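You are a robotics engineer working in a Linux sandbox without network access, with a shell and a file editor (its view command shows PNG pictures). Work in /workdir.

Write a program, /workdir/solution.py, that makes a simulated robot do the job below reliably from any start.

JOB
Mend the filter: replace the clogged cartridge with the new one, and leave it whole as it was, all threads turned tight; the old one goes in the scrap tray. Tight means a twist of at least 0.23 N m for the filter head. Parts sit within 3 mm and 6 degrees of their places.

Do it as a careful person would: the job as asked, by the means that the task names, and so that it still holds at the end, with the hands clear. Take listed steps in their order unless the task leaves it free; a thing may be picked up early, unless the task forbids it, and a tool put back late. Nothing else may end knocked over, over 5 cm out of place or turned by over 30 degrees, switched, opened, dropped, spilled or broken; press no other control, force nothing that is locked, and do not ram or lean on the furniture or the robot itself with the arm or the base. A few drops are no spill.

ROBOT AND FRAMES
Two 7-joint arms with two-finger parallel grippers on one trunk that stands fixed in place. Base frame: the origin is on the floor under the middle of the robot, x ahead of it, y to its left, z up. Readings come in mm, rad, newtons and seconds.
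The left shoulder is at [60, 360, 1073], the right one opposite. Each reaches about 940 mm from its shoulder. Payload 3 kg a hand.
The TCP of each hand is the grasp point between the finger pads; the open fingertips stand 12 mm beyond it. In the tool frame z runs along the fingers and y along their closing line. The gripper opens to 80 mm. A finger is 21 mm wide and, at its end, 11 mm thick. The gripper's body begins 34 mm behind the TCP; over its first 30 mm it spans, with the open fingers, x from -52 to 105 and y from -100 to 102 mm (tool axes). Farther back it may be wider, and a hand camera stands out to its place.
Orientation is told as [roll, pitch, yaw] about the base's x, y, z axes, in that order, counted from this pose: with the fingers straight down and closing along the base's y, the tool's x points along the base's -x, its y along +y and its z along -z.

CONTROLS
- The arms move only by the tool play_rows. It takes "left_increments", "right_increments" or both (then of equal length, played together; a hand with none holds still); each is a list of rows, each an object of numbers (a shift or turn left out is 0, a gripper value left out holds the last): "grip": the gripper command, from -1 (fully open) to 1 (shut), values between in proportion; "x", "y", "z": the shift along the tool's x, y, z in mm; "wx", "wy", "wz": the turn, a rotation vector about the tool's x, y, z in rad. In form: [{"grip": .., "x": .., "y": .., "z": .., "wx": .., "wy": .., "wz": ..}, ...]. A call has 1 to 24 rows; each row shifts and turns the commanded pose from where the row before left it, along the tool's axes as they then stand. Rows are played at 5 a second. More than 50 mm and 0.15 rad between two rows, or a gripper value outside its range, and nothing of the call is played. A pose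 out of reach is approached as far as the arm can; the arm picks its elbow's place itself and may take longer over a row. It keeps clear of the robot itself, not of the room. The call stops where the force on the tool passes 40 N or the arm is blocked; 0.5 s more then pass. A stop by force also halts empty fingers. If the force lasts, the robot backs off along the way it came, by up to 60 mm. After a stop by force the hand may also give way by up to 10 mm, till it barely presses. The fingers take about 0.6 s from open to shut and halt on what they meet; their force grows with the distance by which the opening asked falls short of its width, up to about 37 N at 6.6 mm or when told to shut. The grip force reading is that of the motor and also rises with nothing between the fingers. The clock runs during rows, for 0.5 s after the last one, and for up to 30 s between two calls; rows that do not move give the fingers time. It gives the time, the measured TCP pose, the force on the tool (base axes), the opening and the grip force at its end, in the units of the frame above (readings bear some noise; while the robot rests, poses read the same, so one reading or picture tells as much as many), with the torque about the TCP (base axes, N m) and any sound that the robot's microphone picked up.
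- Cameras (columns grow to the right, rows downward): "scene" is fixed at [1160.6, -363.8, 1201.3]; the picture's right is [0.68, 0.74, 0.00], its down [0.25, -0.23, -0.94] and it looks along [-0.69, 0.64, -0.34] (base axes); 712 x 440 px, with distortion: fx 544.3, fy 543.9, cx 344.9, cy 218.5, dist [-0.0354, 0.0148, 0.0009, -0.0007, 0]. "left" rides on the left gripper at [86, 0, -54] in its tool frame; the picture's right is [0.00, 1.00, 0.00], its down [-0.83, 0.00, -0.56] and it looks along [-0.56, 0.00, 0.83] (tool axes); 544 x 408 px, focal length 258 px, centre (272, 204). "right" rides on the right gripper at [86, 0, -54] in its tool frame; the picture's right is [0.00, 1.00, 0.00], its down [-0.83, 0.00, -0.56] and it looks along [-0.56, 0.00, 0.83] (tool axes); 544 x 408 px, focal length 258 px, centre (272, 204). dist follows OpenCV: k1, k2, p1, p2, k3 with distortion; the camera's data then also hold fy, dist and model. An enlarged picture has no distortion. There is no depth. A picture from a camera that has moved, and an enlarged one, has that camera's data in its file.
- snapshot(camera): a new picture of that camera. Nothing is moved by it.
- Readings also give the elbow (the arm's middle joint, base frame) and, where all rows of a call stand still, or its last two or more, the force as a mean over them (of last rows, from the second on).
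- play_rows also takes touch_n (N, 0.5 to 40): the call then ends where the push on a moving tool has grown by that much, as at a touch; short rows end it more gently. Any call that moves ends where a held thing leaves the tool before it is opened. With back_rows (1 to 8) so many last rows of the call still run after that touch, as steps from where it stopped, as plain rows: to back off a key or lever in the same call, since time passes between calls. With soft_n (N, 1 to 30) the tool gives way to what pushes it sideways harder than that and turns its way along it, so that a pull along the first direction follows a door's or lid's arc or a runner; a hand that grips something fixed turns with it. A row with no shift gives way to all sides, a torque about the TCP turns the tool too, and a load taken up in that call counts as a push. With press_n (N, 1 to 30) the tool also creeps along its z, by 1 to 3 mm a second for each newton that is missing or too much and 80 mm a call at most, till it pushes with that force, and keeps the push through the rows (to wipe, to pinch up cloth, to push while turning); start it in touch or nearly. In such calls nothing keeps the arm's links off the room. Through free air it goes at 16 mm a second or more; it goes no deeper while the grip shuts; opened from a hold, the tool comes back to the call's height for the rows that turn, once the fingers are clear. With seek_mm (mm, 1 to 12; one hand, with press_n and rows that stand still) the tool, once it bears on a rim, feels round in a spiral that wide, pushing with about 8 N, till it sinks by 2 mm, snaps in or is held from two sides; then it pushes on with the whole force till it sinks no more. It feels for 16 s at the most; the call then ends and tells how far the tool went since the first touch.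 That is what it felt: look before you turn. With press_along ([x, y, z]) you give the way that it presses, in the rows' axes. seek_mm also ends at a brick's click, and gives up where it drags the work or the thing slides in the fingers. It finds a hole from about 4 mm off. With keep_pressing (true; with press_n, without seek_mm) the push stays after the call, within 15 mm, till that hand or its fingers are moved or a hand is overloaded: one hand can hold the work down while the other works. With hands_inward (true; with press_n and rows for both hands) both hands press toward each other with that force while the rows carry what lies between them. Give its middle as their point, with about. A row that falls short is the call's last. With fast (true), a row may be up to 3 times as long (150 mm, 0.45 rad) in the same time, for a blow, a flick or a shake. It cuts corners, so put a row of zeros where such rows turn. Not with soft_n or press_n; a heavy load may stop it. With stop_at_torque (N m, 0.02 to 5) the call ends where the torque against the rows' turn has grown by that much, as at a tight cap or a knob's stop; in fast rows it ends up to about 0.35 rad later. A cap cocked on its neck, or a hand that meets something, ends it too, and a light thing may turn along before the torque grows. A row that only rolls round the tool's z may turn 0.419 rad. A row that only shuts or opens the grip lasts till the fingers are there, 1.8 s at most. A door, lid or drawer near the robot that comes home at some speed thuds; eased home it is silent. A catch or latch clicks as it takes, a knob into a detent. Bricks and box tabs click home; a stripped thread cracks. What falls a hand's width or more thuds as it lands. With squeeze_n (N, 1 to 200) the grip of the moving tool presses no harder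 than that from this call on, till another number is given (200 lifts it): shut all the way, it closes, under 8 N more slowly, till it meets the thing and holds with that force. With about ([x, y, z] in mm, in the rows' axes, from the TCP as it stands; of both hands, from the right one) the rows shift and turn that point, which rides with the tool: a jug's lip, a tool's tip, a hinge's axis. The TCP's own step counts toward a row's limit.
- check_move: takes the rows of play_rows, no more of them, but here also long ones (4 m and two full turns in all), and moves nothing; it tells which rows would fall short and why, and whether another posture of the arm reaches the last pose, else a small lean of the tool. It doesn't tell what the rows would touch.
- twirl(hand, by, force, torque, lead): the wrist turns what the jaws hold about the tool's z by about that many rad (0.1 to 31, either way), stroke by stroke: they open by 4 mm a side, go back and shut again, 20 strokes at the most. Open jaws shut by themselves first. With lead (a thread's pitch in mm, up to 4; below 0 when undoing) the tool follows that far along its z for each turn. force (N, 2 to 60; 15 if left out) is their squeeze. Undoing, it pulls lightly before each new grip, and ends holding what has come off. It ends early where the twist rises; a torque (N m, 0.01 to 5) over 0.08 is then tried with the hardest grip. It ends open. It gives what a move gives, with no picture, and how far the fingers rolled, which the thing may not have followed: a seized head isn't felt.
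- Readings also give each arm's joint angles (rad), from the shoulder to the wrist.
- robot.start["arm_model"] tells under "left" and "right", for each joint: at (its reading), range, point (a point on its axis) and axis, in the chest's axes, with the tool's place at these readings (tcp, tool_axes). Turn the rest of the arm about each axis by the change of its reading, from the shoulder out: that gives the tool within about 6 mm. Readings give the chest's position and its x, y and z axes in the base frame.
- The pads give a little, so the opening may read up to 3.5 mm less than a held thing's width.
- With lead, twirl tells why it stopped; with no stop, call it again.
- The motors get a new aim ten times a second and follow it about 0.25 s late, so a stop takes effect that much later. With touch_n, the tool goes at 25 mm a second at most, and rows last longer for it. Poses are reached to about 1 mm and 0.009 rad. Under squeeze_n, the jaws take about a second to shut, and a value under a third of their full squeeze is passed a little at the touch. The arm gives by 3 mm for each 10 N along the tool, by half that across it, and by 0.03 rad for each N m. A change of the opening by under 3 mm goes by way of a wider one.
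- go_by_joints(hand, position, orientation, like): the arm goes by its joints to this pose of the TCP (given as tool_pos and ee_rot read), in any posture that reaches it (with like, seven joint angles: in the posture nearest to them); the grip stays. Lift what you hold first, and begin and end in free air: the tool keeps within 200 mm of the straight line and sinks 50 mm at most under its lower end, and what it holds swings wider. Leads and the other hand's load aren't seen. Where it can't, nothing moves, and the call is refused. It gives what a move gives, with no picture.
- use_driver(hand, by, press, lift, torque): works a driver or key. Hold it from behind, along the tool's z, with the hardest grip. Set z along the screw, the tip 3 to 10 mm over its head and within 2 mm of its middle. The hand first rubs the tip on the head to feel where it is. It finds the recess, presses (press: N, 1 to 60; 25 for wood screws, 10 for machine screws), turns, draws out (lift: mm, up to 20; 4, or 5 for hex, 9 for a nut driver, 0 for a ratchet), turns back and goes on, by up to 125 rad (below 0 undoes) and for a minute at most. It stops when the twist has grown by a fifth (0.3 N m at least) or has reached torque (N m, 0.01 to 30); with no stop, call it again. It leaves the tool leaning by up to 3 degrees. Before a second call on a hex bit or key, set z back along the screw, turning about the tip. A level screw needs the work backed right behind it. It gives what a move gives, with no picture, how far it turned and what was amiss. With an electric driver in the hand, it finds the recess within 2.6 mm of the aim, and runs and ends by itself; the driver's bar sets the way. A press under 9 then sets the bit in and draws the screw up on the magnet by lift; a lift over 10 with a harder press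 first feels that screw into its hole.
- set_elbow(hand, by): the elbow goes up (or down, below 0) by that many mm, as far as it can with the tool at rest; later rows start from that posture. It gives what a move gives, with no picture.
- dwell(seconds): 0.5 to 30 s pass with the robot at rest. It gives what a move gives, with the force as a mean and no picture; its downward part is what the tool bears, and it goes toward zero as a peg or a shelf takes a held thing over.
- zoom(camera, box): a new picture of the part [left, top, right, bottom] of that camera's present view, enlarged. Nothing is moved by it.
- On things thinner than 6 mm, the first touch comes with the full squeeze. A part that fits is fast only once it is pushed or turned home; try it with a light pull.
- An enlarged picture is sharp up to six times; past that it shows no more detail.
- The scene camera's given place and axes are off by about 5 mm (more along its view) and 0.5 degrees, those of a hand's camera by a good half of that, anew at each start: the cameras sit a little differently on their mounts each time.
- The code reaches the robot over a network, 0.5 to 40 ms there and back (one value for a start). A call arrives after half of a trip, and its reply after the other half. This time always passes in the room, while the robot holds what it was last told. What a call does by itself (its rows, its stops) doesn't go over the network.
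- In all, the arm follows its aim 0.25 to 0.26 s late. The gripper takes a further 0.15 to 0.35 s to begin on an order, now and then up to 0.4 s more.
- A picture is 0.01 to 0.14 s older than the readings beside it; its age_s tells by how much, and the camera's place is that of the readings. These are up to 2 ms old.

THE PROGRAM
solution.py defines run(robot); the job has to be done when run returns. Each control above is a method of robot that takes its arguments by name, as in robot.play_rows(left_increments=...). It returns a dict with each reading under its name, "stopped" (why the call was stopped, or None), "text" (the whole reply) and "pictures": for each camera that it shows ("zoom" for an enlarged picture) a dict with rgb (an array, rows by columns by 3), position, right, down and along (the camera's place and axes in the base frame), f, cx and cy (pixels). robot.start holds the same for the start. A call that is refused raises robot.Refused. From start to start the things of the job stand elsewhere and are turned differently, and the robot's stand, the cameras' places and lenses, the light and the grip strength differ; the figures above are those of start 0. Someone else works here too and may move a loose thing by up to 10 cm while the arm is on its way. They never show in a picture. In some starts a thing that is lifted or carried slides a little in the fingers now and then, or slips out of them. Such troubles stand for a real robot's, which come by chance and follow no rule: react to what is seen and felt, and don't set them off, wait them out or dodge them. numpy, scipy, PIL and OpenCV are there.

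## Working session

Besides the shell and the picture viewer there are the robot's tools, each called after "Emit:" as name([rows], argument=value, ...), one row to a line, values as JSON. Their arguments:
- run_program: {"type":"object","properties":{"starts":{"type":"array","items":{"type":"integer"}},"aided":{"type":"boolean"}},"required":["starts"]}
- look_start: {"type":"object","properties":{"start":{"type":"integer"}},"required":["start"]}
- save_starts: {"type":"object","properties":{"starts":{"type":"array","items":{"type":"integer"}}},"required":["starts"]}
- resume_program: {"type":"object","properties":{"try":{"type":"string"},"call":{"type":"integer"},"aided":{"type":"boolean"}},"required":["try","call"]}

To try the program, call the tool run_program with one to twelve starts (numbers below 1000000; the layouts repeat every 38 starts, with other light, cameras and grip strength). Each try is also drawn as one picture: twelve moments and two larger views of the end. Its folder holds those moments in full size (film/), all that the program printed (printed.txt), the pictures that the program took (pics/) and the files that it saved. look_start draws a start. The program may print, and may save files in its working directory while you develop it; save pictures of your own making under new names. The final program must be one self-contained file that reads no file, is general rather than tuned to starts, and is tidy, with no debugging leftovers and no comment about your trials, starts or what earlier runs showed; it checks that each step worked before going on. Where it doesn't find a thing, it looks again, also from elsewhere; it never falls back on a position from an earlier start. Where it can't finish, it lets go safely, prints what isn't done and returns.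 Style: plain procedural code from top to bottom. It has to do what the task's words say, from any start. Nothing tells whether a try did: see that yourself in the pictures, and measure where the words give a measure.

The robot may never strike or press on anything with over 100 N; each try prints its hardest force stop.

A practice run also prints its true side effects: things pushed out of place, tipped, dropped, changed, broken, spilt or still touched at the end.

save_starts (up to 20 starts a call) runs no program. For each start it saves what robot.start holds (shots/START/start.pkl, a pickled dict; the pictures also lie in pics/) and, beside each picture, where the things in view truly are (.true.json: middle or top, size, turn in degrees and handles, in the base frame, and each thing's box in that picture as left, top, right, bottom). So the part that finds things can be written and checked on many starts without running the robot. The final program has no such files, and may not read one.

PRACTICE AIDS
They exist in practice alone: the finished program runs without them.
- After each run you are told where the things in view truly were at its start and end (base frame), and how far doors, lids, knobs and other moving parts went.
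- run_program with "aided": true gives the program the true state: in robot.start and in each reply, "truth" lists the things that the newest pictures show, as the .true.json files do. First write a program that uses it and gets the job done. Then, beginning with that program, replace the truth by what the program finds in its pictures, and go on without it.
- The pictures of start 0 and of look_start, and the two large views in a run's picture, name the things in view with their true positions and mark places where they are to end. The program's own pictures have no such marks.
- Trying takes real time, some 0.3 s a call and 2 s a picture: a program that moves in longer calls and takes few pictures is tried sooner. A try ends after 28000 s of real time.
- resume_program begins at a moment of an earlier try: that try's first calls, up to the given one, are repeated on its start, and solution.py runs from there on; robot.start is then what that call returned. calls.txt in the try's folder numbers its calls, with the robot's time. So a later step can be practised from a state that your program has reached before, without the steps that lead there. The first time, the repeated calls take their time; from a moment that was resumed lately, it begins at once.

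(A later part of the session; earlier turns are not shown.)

```bash
cd /workdir && cat mk.sh && wc -l src/*.py && cat src/find.py
```

```text
#!/bin/bash
cd /workdir
cat src/head.py src/parts.py src/vis.py src/motion.py src/find.py src/plan.py src/work.py > final.py
if [ "$1" = final ]; then cp final.py solution.py; else cat final.py src/dev.py $1 > solution.py; fi
python3 -c "import solution" && wc -l final.py
  213 src/a_main.py
   79 src/a_motion.py
  117 src/dev.py
    2 src/edges.py
  282 src/find.py
   92 src/head.py
  142 src/motion.py
   67 src/parts.py
  320 src/plan.py
  139 src/vis.py
  472 src/work.py
 1925 total


# ---------------------------------------------------------------- finding things

def picture(st, camera):
    return prepare(st["robot"].snapshot(camera=camera)["pictures"][camera], camera)


def look_from(st, p, height, swing):
    """A picture from above p, or from as near there as the arm reaches."""
    hand = st["out"]
    p = at(p, st["counter"] + height)
    R = attitude(easy_yaw(st, hand, p) + swing * SIDE[hand])
    while stretch(st, hand, p, R) > REACH - 8:
        p -= 5 * level(azimuth(p - shoulder(st, hand)))
    fly(st, hand, p, R)
    return picture(st, hand)


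def sample(st, view, image, points):
    """The image's values where the view shows these points; not a number outside it."""
    pixels, _ = project(view, points, st["mount"][view["name"]])
    return map_coordinates(image, pixels.T[::-1], order=1, cval=np.nan)


def nearest_hand(st, p, hands):
    return min(hands, key=lambda hand: apart(p, shoulder(st, hand)))


def floor_under(st, name, p):
    """The height of what a part at p stands on."""
    things = st["things"]
    if name in ("old", "new") and "bowl" in things and apart(p, things["bowl"][0]) < 15:
        return st["counter"] + BOWL_FLOOR
    in_tray = name != "tray" and (abs((p - things["tray"][0]) @ things["tray"][1])[:2] < [60, 40]).all()
    return st["counter"] + TRAY_FLOOR * in_tray


def body_side(st, views, name, p, R, tipped):
    """The axes of a fallen part with this pipe: its body lies where the counter's plain top isn't seen."""
    body = rings([(z, radius) for z in range(-22, -STANDS[name], -6) for radius in (9, 18, 26)], 16)
    marks = [np.minimum(np.hypot(*np.gradient(view["hsv"][..., 2])) * 25, 1)
             + colour_mask(view, "bowl") * (name == "filter") for view in views]
    options = [R @ turn([angle, 0, 0]) for angle in np.arange(0, 2 * np.pi, 0.03)]
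    return max(options, key=lambda Q: -10 * abs(tilt(Q) - tipped) + sum(
        np.nan_to_num(sample(st, view, mark, p + body @ Q.T)).mean() for view, mark in zip(views, marks)))


def sighting(st, views, name, span, as_a_hint=False):
    """The part's pose where it was last seen, or else within span of there; None if it isn't seen.

    That a part rests in another way than it did is believed only from two views, or as a hint.
    Among other things, or where a closer look has missed it, more of its outline must show.
    """
    last_p, last_R = st["things"][name]
    found = [(0, None, None, None)]

    def consider(rest, p, R, trust):
        look, height, attitudes, slack, lean, certain = rest
        p = at(p, floor_under(st, name, p) + height)
        p, R, share = fit(st, views, look, p, R, [10, 10, slack, lean, lean, 0.2])
        among_clutter = not trust and st["bare"] is not None and apart(st["bare"], p).min() > 45
        doubt = 0.17 * among_clutter + 0.1 * sum(apart(place, p) < 45 for place in st["missed"])
        found.append((share + trust * (apart(p, last_p) < 15) - certain - doubt, p, R, tilt(attitudes[0])))

    same = min(RESTS[name], key=lambda rest: abs(st["counter"] + rest[1] - last_p[2])
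               + 50 * abs(tilt(rest[2][0]) - tilt(last_R)) + 30 * abs(abs(rest[2][0][2, 0]) - abs(last_R[2, 0])))
    consider(same, last_p, upright(azimuth(last_R[:, 0])) if tilt(same[2][0]) < 0.1 else last_R, 0.15)
    if span and found[-1][0] < 0.15:
        for rest in RESTS[name] if len(views) > 1 or as_a_hint else [same]:
            for _, p, R in guesses(st, views, rest[0], [st["counter"] + rest[1]], rest[2], last_p, span):
                consider(rest, p, R, 0)
    _, p, R, tipped = max(found, key=lambda entry: entry[0])
    if p is None:
        return None
    if name in ("filter", "head") and tipped > 1:
        return p, body_side(st, views, name, p, R, tipped)
    spin = azimuth((R.T @ last_R)[:, 0])
    return p, R @ upright(spin if name in ("bowl", "old", "new") else np.pi * round(spin / np.pi))


def locate(st, views, name, span=130):
    """Bring the part's pose up to date from these views. True if it was found."""
    found = sighting(st, views, name, span)
    if found:
        st["things"][name] = found
    return bool(found)


def in_sight(st):
    """The parts that are neither held nor hidden under the head."""
    hidden = ["bowl", *contents(st, "bowl")] if capped(st) else []
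    return [name for name in st["things"] if name not in hidden and name not in st["held"]]


def notice_moves(st, views, names):
    """Check that these parts are still where they were, and follow any that has been moved.

    That a cartridge has left the bowl or the tray is believed only from the first view, the close one.
    A passing glance is easily misled, so each part is followed only once in this way.
    """
    for name in names:
        stowed = name in contents(st, "bowl") or name == "old" and binned(st)
        if name not in st["followed"] and not any(sighting(st, [view], name, 0) for view in views):
            for view in views[:1] if stowed else views:
                found = sighting(st, [view], name, 110)
                if found and 15 < apart(found[0], st["things"][name][0]) < 115:
                    st["things"][name] = found
                    st["followed"].append(name)
                    break


def close_look(st, name):
    """Locate the part from where the hand stands, or else from another side. Gives the view that shows it."""
    hand = st["out"]
    view = picture(st, hand)
    if locate(st, [view], name):
        return view
    p, R = pose(st, hand)
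    swing = wrist(st) - 1.3 * np.sign(wrist(st))
    view = look_from(st, st["things"][name][0], TRAVEL_HEIGHT, swing * SIDE[hand])
    if not locate(st, [view], name):
        st["missed"].append(st["things"][name][0])
        raise Trouble(f"the {TITLES[name]} isn't where it was")
    fly(st, hand, p, R)
    return view


def find(st, name):
    """Look at the part from above; if it isn't there, look from other sides and all along the counter.

    What looks like it in only one view gets a closer look. The hand keeps off the back of the counter
    and off the other hand.
    """
    last = st["things"][name][0]
    places = [(last, 215, 160, (0.78, -0.8)), (last, 290, 300, (-1.6, 2.0))]
    places += [((st["edge"] + 70, y), 330, np.inf, (0.4, 2.1)) for y in (0, -300, 300)]
    hints = []
    while places:
        place, height, span, swings = places.pop(0)
        hand = nearest_hand(st, at(place, 0), st["calibrated"])
        place = min(place[0], st["edge"] + 260), SIDE[hand] * max(SIDE[hand] * place[1], -130)
        use(st, hand)
        views = []
        for swing in swings:
            views.append(look_from(st, place, height, swing))
            if locate(st, views, name, span if len(views) > 1 or len(RESTS[name]) == 1 else 0):
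                return views
        for view in views:
            hint = sighting(st, [view], name, np.inf, as_a_hint=True)
            if hint and len(hints) < 5 and all(apart(hint[0], other) > 50 for other in hints):
                hints.append(hint[0])
                places.insert(0, (hint[0], 260, np.inf, (0.78, -0.8)))
    raise Lost(f"the {TITLES[name]} is nowhere to be seen")


def start_views(st):
    return [prepare(shot, camera) for camera, shot in st["robot"].start["pictures"].items()]


def first_sight(st):
    """Roughly where the counter's top and the three things are."""
    views = start_views(st)
    for y in (250, 50, -150, None):
        middle, span = np.array([750, 0, 0]), 500
        trays = guesses(st, views, "tray", np.arange(600, 1000, 15), ANY_YAW[::3], middle, span)
        counter = trays[0][1][2] - STANDS["tray"] if trays else 0
        bowls = guesses(st, views, "bowl", counter + np.arange(9, 70, 10), [upright(0)], middle, span)
        news = guesses(st, views, "new", counter + np.arange(20, 81, 10), [upright(0)], middle, span)
        if trays and bowls and news:
            st["counter"] = np.median([counter, bowls[0][1][2] - STANDS["bowl"], news[0][1][2] - STANDS["new"]])
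            for name, found in (("tray", trays), ("filter", bowls), ("new", news)):
                st["things"][name] = at(found[0][1], st["counter"] + STANDS[name]), found[0][2]
            return
        if y is not None:
            hand = "left" if y > 100 else "right"
            move(st, hand, np.array([480, y + 150 * SIDE[hand], 1200]), attitude(0))
            views += [picture(st, hand), picture(st, "scene")]
    raise Trouble("the filter, the new cartridge and the scrap tray can't all be seen")


def feel_counter(st, hand):
    """Touch the top of the filter's pipe with shut fingers, to learn the counter's height."""
    p = st["things"]["filter"][0] + 24 * UP
    yaw = azimuth(p - shoulder(st, hand))
    lean = next((lean for lean in np.arange(0, 0.8, 0.1) if stretch(st, hand, p, attitude(yaw, lean)) < REACH), 0.8)
    fly(st, hand, p + 50 * UP, attitude(yaw, lean))
    jaws(st, hand, 0)
    touched = move(st, hand, p - 20 * UP, attitude(yaw, lean), 2, touch_n=4)
    top = pose(st, hand)[0][2] - 12 - 5 * lean
    rise(st, hand, 50)
    jaws(st, hand, 80)
    if not touched:
        raise Trouble("the filter isn't felt where it was seen")
    st["counter"] = top - 12 - STANDS["filter"]


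def calibrate(st, hand):
    """Look at the filter's pipe from three sides, to learn how this hand's camera sits."""
    use(st, hand)
    for _ in range(5):
        st["mount"][hand] = np.zeros(6)
        middle = st["things"]["filter"][0]
        views = [look_from(st, middle, TRAVEL_HEIGHT, swing) for swing in (2.1, 0, -2.1)]
        found = guesses(st, views, "pipe", middle[2] + np.arange(-30, 31, 6), ANY_YAW, middle, 140)
        if not found:
            break
        p, R, share = fit(st, views, "pipe", *found[0][1:], [10, 10, 10, 0.005, 0.005, 0.2], calibrate=True)
        yaw = azimuth(st["things"]["filter"][1][:, 0])
        st["things"]["filter"] = p, upright(yaw + wrap(azimuth(R[:, 0]) - yaw, np.pi))
        if share < 0.58 or apart(p, middle) > 40:
            continue
        if not st["calibrated"]:
            st["counter"] = p[2] - STANDS["filter"]
            feel_counter(st, hand)
        p, R, share = fit(st, views, "pipe", at(p, st["counter"] + STANDS["filter"]), st["things"]["filter"][1],
                          [10, 10, 0.2, 0.005, 0.005, 0.2], calibrate=True)
        if share > 0.58:
            st["things"]["filter"] = p, R
            st["calibrated"].append(hand)
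            return views
    raise Trouble("the filter's head can't be made out")


def front_edge(st, view, p):
    """Where the pale counter begins, seen from above it near p."""
    xs = np.arange(p[0] - 330, p[0] + 40)
    points = np.array([(x, p[1] + y, st["counter"]) for y in range(-120, 121, 15) for x in xs])
    value = sample(st, view, view["hsv"][..., 2], points).reshape(-1, len(xs))
    rises = [np.nan_to_num(np.roll(value, -k, 1) - np.roll(value, k, 1))[:, 12:-12] for k in (2, 12)]
    sharp, broad = np.median(rises, 1)
    if (sharp + broad).max() < 0.3:
        raise Trouble("the counter's edge can't be made out")
    return xs[12:-12][(sharp + broad).argmax()]


def side_end(st, hand):
    """Where the counter ends on this hand's side, if that is within reach."""
    view, side = prepare(st["robot"].start["pictures"][hand], hand), SIDE[hand]
    ys = side * np.arange(max(side * p[1] for p, _ in st["things"].values()), 640, 2)
    points = np.array([(st["edge"] + x, y, st["counter"]) for x in range(15, 250, 10) for y in ys])
    value = sample(st, view, view["hsv"][..., 2], points).reshape(-1, len(ys))
    low, middle = np.percentile(np.nan_to_num(value[:, :-6] - value[:, 6:]), [30, 50], axis=0)
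    return next(iter(ys[6:][(low > 0.08) & (middle > 0.15)]), ys[-1])


def bare_places(st, views):
    """Places on the counter with nothing round them but parts of the job."""
    xs, ys = st["edge"] + np.arange(10, 450, 10), np.arange(-600, 601, 10)
    cells = np.array([(x, y, st["counter"]) for x in xs for y in ys])
    colours = [[sample(st, view, view["hsv"][..., k], cells) for k in (1, 2)] for view in views]
    bare = np.any([(saturation < 0.2) & (value > 0.55) for saturation, value in colours], 0)
    bare = (bare | (clearance(cells, obstacles(st, [])[1:]) < 25)) & (inland(st, cells) > 0)
    return cells[binary_erosion(bare.reshape(len(xs), -1), np.ones((7, 7)), border_value=1).ravel()]


def survey(st):
    """Learn the counter and where everything stands on it."""
    if not st["calibrated"]:
        first_sight(st)
        for hand in SIDE:
            st["out"] = hand
            park(st)
        st["views"] = calibrate(st, nearest_hand(st, st["things"]["filter"][0], SIDE))
    use(st, st["calibrated"][0])
    place = st["things"]["filter"][0] - [25, 0, 0]
    for _ in range(2):
        st["views"].append(look_from(st, place, 280, -0.8))
        st["edge"] = front_edge(st, st["views"][-1], place)
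        place = np.array([st["edge"] + 50, np.clip(place[1], -80, 80), 0])
    # Other things are green too, so all views so far have a say in where the new cartridge is looked for.
    views = start_views(st) + st["views"]
    found = guesses(st, views, "new", [st["counter"] + STANDS["new"]], [upright(0)], st["things"]["filter"][0], 500)
    if found:
        st["things"]["new"] = found[0][1:]
    st["views"] += find(st, "new") + find(st, "tray")
    park(st)
    scene = picture(st, "scene")
    if fit(st, [scene], "tray", *st["things"]["tray"], np.full(6, 1e-3), calibrate=True)[2] < 0.5:
        st["mount"]["scene"] = np.zeros(6)
    st["ends"] = side_end(st, "right"), side_end(st, "left")
    st["bare"] = bare_places(st, st["views"] + [scene])
```

```bash
cd /workdir && cat t_pair2.py && cat src/vis.py && cat src/head.py src/parts.py
```

```text
import re,glob,numpy as np,lg,final as F,pickle,sys
from multiprocessing import Pool
N={'filter':'filter head','head':'filter head','new':'new cartridge','old':'clogged cartridge','bowl':'filter bowl','tray':'scrap tray'}
def job(f):
    d=f[5:-8]; pairs=[(int(m[1]),int(m[2]),m[3]) for m in re.finditer(r'locate #\[(\d+), (\d+)\] (\w+) ',open(f).read()) if m[3]!='tray'][:4]
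    if not pairs: return []
    try: L=lg.load(d)
    except Exception: return []
    out=[]
    for a,b,name in pairs:
        e=L[b]; T=[t for x in L[a:b+6] for t in x['truth'] or [] if t['name']==N[name]]
        if not T: continue
        t=T[0]; c=np.array(t['centre'],float)
        st=dict(things=dict(e['things']),mount=e['mount'],counter=e['counter'],edge=e['edge'],bare=e['bare'],missed=[])
        vs=[F.prepare(L[n]['pic'],L[n]['camera']) for n in (a,b)]
        for k,(look,height,att,slack,lean,certain) in enumerate(F.RESTS[name]):
            for _,p,R in F.guesses(st,vs,look,[st['counter']+height],att,st['things'][name][0],250)[:3]:
                p=F.at(p,F.floor_under(st,name,p)+height)
                p,R,s=F.fit(st,vs,look,p,R,[10,10,slack,lean,lean,.2])
                if s<0.35: continue
                s2=[np.mean([F.fit(st,[v],look,p,R,[sl,sl,1e-3,1e-3,1e-3,1e-3])[2] for v in vs]) for sl in (0.2,1)]
                cl=st['bare'] is not None and F.apart(st['bare'],p).min()>45
                ok=np.linalg.norm(p-c)<(30 if name in('filter','head') else 12) and abs(np.degrees(F.tilt(att[0]))-min(t['tilt'],180-t['tilt'] if name in('old','new') else 999))<25
                out.append((d,a,name,k,ok,cl,round(s-certain,2),*[round(x-certain,2) for x in s2],int(F.apart(p,c))))
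    return out
fs=[f for f in sorted(glob.glob('runs/0[234]*/out.txt')) if int(f[5:8])>=28]
with Pool(2) as P: R=sum(P.map(job,fs,1),[])
pickle.dump(R,open('pair_rows.pkl','wb'))


# ---------------------------------------------------------------- seeing

def prepare(picture, name):
    """A picture with its colours balanced against the pale counter."""
    rgb = cv2.GaussianBlur(picture["rgb"].astype(np.float32), (0, 0), 0.6)
    focal, centre = picture["f"], np.array([picture["cx"], picture["cy"]])
    if "dist" in picture:
        lens = np.array([[focal, 0, centre[0]], [0, focal, centre[1]], [0, 0, 1]])
        rgb = cv2.undistort(rgb, lens, np.array(picture["dist"], float))
    darkest = rgb.min(2)
    pale = (darkest >= np.percentile(darkest, 60)) & (rgb.max(2) < 252)
    white = np.median(rgb[pale], 0) if pale.any() else np.float32(255)
    return dict(name=name, hsv=cv2.cvtColor(rgb / white, cv2.COLOR_RGB2HSV), focal=focal, centre=centre - 0.5,
                place=np.array(picture["position"], float),
                axes=np.column_stack([picture[k] for k in ("right", "down", "along")]))


def project(view, points, mount):
    """Pixels of the points, and pixels to the mm there. mount corrects the camera's place and axes."""
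    local = ((points - view["place"]) @ view["axes"] - mount[:3]) @ turn(mount[3:])
    scale = view["focal"] / np.maximum(local[..., 2], 1)
    return view["centre"] + local[..., :2] * scale[..., None], scale


def in_frame(view, pixels):
    return ((pixels > 1) & (pixels < np.array(view["hsv"].shape[1::-1]) - 2)).all(-1)


def colour_mask(view, look, spare=0):
    hue, saturation, value = cv2.split(view["hsv"])
    low, high = LOOKS[look]["hue"]
    mask = ((hue - low) % 360 < high + spare - low) & (saturation > 0.33) & (value > 0.08)
    return mask.astype(np.float32)


def patchiness(view, sums, points, radius, mount):
    """How much more of the colour lies at each point than around it."""
    pixels, scale = project(view, points, mount)
    limit = np.array(sums.shape[::-1]) - 1

    def box(half):
        half = np.maximum(half * scale, 1)[:, None]
        (x0, y0), (x1, y1) = (np.clip(np.rint(pixels + 0.5 + s * half), 0, limit).astype(int).T for s in (-1, 1))
        return sums[y1, x1] - sums[y0, x1] - sums[y1, x0] + sums[y0, x0], (x1 - x0) * (y1 - y0) + 1.0

    (core, core_area), (near, near_area), (far, far_area) = (box(k * radius) for k in (0.7, 1.1, 1.7))
    return np.maximum(core / core_area - (far - near) / (far_area - near_area + 1), 0) * in_frame(view, pixels)


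def guesses(st, views, look, heights, attitudes, middle, span):
    """The likeliest few poses in front of the robot and within span of middle, each with its score."""
    radius = LOOKS[look]["radius"]
    bounds = np.clip([middle[:2] - span, middle[:2] + span], (350, -700), (1150, 700))
    grid = block(*bounds.T, (0, 0), radius / 2.5)
    sums = [cv2.integral(colour_mask(view, look)) for view in views]
    found = []
    for z in heights:
        for R in attitudes:
            score = sum(np.sqrt(patchiness(view, s, grid + z * UP + R @ patch, radius, st["mount"][view["name"]]))
                        for view, s in zip(views, sums) for patch in LOOKS[look]["patches"])
            for _ in range(3):
                best = score.argmax()
                found.append((score[best] / len(LOOKS[look]["patches"]), grid[best] + z * UP, R))
                score[apart(grid, grid[best]) < 3 * radius] = 0
    return sorted((guess for guess in found if guess[0] > 0.2), key=lambda guess: -guess[0])[:6]


def outline(view, look, shape, p, R, mount):
    """Points along the coloured stretches of the shape's outline, each with the outward way in the picture."""
    pixels, _ = project(view, p + shape @ R.T, mount)
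    first = cv2.convexHull(pixels.astype(np.float32), returnPoints=False)[:, 0]
    second = np.roll(first, -1)
    sides = pixels[second] - pixels[first]
    ends = np.cumsum(np.r_[0, np.linalg.norm(sides, axis=1)])
    count = 160 // len(LOOKS[look]["shapes"])
    index, share = np.divmod(np.interp((np.arange(count) + 0.5) * ends[-1] / count, ends, np.arange(len(ends))), 1)
    index = index.astype(int)
    points = shape[first[index]] * (1 - share[:, None]) + shape[second[index]] * share[:, None]
    outward = sides[index][:, ::-1] * [1, -1] / np.diff(ends)[index, None]
    low, high = LOOKS[look].get("bare", (0, 0))
    coloured = (points[:, 2] <= low) | (points[:, 2] >= high)
    if look == "pipe":
        # The pipe's end face mirrors what lies before it, so the rim toward the camera is left out.
        facing = np.clip((view["place"] - p) @ R[:, 0], shape[:, 0].min(), shape[:, 0].max())
        coloured = abs(points[:, 0] - facing) > 0.01
    return points[coloured], outward[coloured]


def trace(view, mask, look, p, R, mount, reach):
    """Points of the look's outline, each with the nearest edge of the colour across the outline."""
    outlines = [outline(view, look, shape, p, R, mount) for shape in LOOKS[look]["shapes"]]
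    points, outward = map(np.vstack, zip(*outlines))
    pixels, scale = project(view, p + points @ R.T, mount)
    offsets = np.linspace(-1, 1, 33) * np.maximum(reach * scale, 2.0)[:, None]
    probes = pixels[:, None] + offsets[..., None] * outward[:, None]
    inside = map_coordinates(mask, [probes[..., 1], probes[..., 0]], order=1, mode="nearest") - 0.5
    falls = (inside[:, :-1] > 0) & (inside[:, 1:] <= 0)
    rows, nearest = np.arange(len(points)), np.where(falls, abs(offsets[:, :-1]), np.inf).argmin(1)
    seen = falls[rows, nearest] & in_frame(view, pixels)
    before, after = inside[rows, nearest], inside[rows, nearest + 1]
    part = (before / np.maximum(before - after, 1e-6))[:, None]
    edges = probes[rows, nearest] * (1 - part) + probes[rows, nearest + 1] * part
    return points[seen], outward[seen], edges[seen], seen.mean() if len(seen) else 0.0


def fit(st, views, look, p, R, slack, calibrate=False):
    """Lay the shape's outline on the pictures. slack says how far the pose may be off (mm and rad).

    Returns the pose and the share of the outline that was found. With calibrate, the views are all
    from one camera, whose mount is corrected along with the pose.
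    """
    masks = [cv2.GaussianBlur(colour_mask(view, look, LOOKS[look].get("spare", 0)), (0, 0), 0.8) for view in views]
    slack = np.r_[slack, [2.5, 2.5, 5, 0.006, 0.006, 0.006] if calibrate else []]
    x = np.zeros(len(slack))

    def unpack(x):
        change = x * slack
        mounts = [change[6:] if calibrate else st["mount"][view["name"]] for view in views]
        return p + change[:3], turn(change[3:6]) @ R, mounts

    def misfit(x, traces, reach):
        q, Q, mounts = unpack(x)
        terms = [x]
        for view, mount, (points, outward, edges, _) in zip(views, mounts, traces):
            pixels, scale = project(view, q + points @ Q.T, mount)
            error = ((pixels - edges) * outward).sum(1) / np.maximum(scale, 1)
            terms.append(np.arctan(error * 3 / reach) * reach / 3)
        return np.concatenate(terms)

    for reach in np.geomspace(6 + LOOKS[look]["radius"] / 2, 1.2, 7):
        q, Q, mounts = unpack(x)
        traces = [trace(view, mask, look, q, Q, mount, reach) for view, mask, mount in zip(views, masks, mounts)]
        x = least_squares(misfit, x, args=(traces, reach), max_nfev=6).x
    q, Q, mounts = unpack(x)
    if calibrate:
        st["mount"][views[0]["name"]] = mounts[0]
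    return q, Q, np.mean([t[3] for t in traces])
"""Replace the clogged cartridge of a shower filter.

The filter is carried to the counter's edge, where one hand can hold the bowl from the front while
the other turns the head from above. Lengths are in mm and angles in rad, in the base frame.
"""
from itertools import product

import cv2
import numpy as np
from scipy.ndimage import binary_erosion, map_coordinates, maximum_filter1d
from scipy.optimize import least_squares
from scipy.spatial.distance import cdist
from scipy.spatial.transform import Rotation


class Trouble(Exception):
    """A step did not go as it should."""


class Lost(Trouble):
    """A part is nowhere to be seen."""


class Slip(Trouble):
    """A part has left the fingers."""


# ---------------------------------------------------------------- geometry

UP = np.array([0.0, 0.0, 1.0])
FINGERS_DOWN = np.diag([-1.0, 1.0, -1.0])


def wrap(angle, period=2 * np.pi):
    return (angle + period / 2) % period - period / 2


def turn(vector):
    return Rotation.from_rotvec(vector).as_matrix()


def at(place, z):
    return np.array([place[0], place[1], z], float)


def level(angle):
    return np.array([np.cos(angle), np.sin(angle), 0.0])


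def azimuth(vector):
    return np.arctan2(vector[1], vector[0])


def apart(a, b):
    return np.linalg.norm((a - b)[..., :2], axis=-1)


def tilt(R):
    return np.arccos(np.clip(R[2, 2], -1, 1))


def upright(yaw):
    return turn(yaw * UP)


def lying(yaw, roll=0.0, tipped=np.pi / 2):
    """Axes tipped over toward yaw, with x level but for the roll."""
    return upright(yaw) @ turn([0, tipped, 0]) @ upright(np.pi / 2 + roll)


def righted(R, left):
    """Tipped axes raised by the shortest way until this much tilt is left."""
    return turn((left - tilt(R)) * level(azimuth(R[:, 2]) + np.pi / 2)) @ R


def attitude(yaw, lean=0.0):
    """The tool pointing down, leaning toward yaw, with its camera on the side away from yaw."""
    return upright(yaw) @ turn([0, -lean, 0]) @ FINGERS_DOWN


def heading(R):
    return np.arctan2(-R[0, 1], R[1, 1])


def rings(steps, count=40):
    """Points round the z axis for each (z, radius)."""
    return np.array([radius * level(a) + z * UP for z, radius in steps for a in np.arange(count) * 2 * np.pi / count])


def block(x, y, z, step):
    axes = [np.linspace(low, high, int(np.ceil((high - low) / step)) + 1) for low, high in (x, y, z)]
    return np.stack(np.meshgrid(*axes), -1).reshape(-1, 3)


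# ---------------------------------------------------------------- the parts

# A part's pose is its middle and its axes: z up when it stands, x along the pipe or the tray.
# The middle of the head, and of the whole filter, is that of the cross pipe.
TITLES = {"filter": "filter", "head": "filter head", "bowl": "bowl", "old": "clogged cartridge",
          "new": "new cartridge", "tray": "scrap tray"}
STANDS = {"filter": 121, "head": 56, "bowl": 39, "old": 50, "new": 50, "tray": 12.5}
BOWL_FLOOR = 5
TRAY_FLOOR = 4
THREAD_PITCH = 3
THREAD_DEPTH = 8
THREAD_SHORTFALL = 0.06
TIGHT, TIGHTEST = 0.35, 0.46

# The room that a part takes, as balls (x, y, z, radius).
CARTRIDGE = [(0, 0, z, 21) for z in (-29, 0, 29)]
HEAD = [(0, 0, -27, 29), (-22, 0, 0, 12), (0, 0, 0, 12), (22, 0, 0, 12)]
TRAY = [(x, y, 8.5, 4) for x in np.linspace(-67, 67, 12) for y in np.linspace(-47, 47, 9)
        if abs(x) > 66 or abs(y) > 46] + [(x, 0, -48, 40) for x in (-25, 25)]
BALLS = {"filter": HEAD + [(0, 0, -60, 28), (0, 0, -93, 28)], "head": HEAD,
         "bowl": [(0, 0, -11, 28), (0, 0, 11, 28)], "old": CARTRIDGE, "new": CARTRIDGE, "tray": TRAY}

# How the parts look: a hue, convex shapes with a stretch of z that lacks the hue, and the middles
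# of the patches of that hue with their radius. The bowl's blue is close to the cloth's: it is
# searched for by a narrow range of hue, and outlined by one with some to spare.
BRASS, OLIVE, GREEN = (36, 51), (47, 66), (125, 165)
PIPE_ENDS = [rings([(side * 24.6, 10.5), (side * 34, 10.5)])[:, ::-1] for side in (1, -1)]
TRAY_SHAPE = np.vstack([rings([(-12, 6), (12.5, 8)]) + [x, y, 0] for x in (-62, 62) for y in (-42, 42)])
LOOKS = {
    "pipe": dict(hue=BRASS, shapes=PIPE_ENDS, patches=[(-29, 0, 0), (29, 0, 0)], radius=9),
    "pipe end": dict(hue=BRASS, shapes=PIPE_ENDS[:1], patches=[(32, 0, 0)], radius=11),
    "bowl": dict(hue=(190, 209), spare=5, shapes=[rings([(-39, 25), (-35, 27.5), (25, 27.7), (39, 25.7)])],
                 bare=(-8, 22), patches=[(0, 0, -25), (0, 0, 30)], radius=27),
    "new": dict(hue=GREEN, shapes=[rings([(-50, 21), (50, 21)])], bare=(-44, 44),
                patches=[(0, 0, -47), (0, 0, 47)], radius=18),
    "old": dict(hue=(21, 66), shapes=[rings([(-50, 20.8), (50, 20.8)])],
                patches=[(0, 0, -30), (0, 0, 0), (0, 0, 30)], radius=24),
    "new cap": dict(hue=GREEN, shapes=[rings([(43, 21), (50, 21)])], patches=[(0, 0, 47)], radius=20),
    "old cap": dict(hue=OLIVE, shapes=[rings([(44, 20.8), (50, 20.8)])], patches=[(0, 0, 47)], radius=20),
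    "tray": dict(hue=(-5, 20), shapes=[TRAY_SHAPE], patches=[(-22, 0, 0), (22, 0, 0)], radius=42),
}

# The ways a part may rest: its look, its height over what it stands on, its attitudes, how far the
# height and the tilt may differ from these, and the share of the outline that makes it certain.
HALF_TURN = np.arange(12) * np.pi / 12
ANY_YAW = [upright(yaw) for yaw in HALF_TURN]
ON_ITS_SIDE = [lying(yaw) for yaw in HALF_TURN]
EITHER_WAY = [lying(yaw + flip) for yaw in HALF_TURN for flip in (0, np.pi)]
ROLLED = [lying(yaw, roll) for yaw in HALF_TURN for roll in (0, -0.55, 0.55)]
ON_A_PIPE_END = ("pipe end", 34, [lying(0, np.pi / 2)], 1, 0.02, 0.7)
RESTS = {
    "filter": [("pipe", 121, ANY_YAW, 0.1, 0.005, 0.58), ("pipe", 29, ROLLED, 2, 0.15, 0.55), ON_A_PIPE_END],
    "head": [("pipe", 56, ANY_YAW, 0.1, 0.005, 0.58), ("pipe", 129, ANY_YAW, 2, 0.02, 0.58),
             ("pipe", 12, [lying(yaw, 0, 2.29) for yaw in HALF_TURN], 1, 0.02, 0.55), ON_A_PIPE_END],
    "bowl": [("bowl", 39, [upright(0)], 0.1, 0.002, 0.42), ("bowl", 28, EITHER_WAY, 2, 0.1, 0.55)],
    "old": [("old cap", 50, [upright(0)], 0.1, 0.002, 0.68), ("old", 21, ON_ITS_SIDE, 0.2, 0.01, 0.65),
            ("old", 29, ON_ITS_SIDE, 4, 0.15, 0.73)],
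    "new": [("new cap", 50, [upright(0)], 0.1, 0.002, 0.68), ("new", 21, ON_ITS_SIDE, 0.2, 0.01, 0.55),
            ("new", 29, ON_ITS_SIDE, 4, 0.15, 0.63)],
    "tray": [("tray", 12.5, ANY_YAW, 0.1, 0.002, 0.55)],
}

# How a fallen part is taken: the places along its axis, the opening to come with and its width there.
FALLEN = {"filter": ((-62, -35, -85), 80, 56), "head": ((-38, -30), 80, 58), "bowl": ((20, 0, -20), 80, 55),
          "old": ((0, 20, 39), 56, 41.5), "new": ((0, 20, 39), 56, 41.5)}
```

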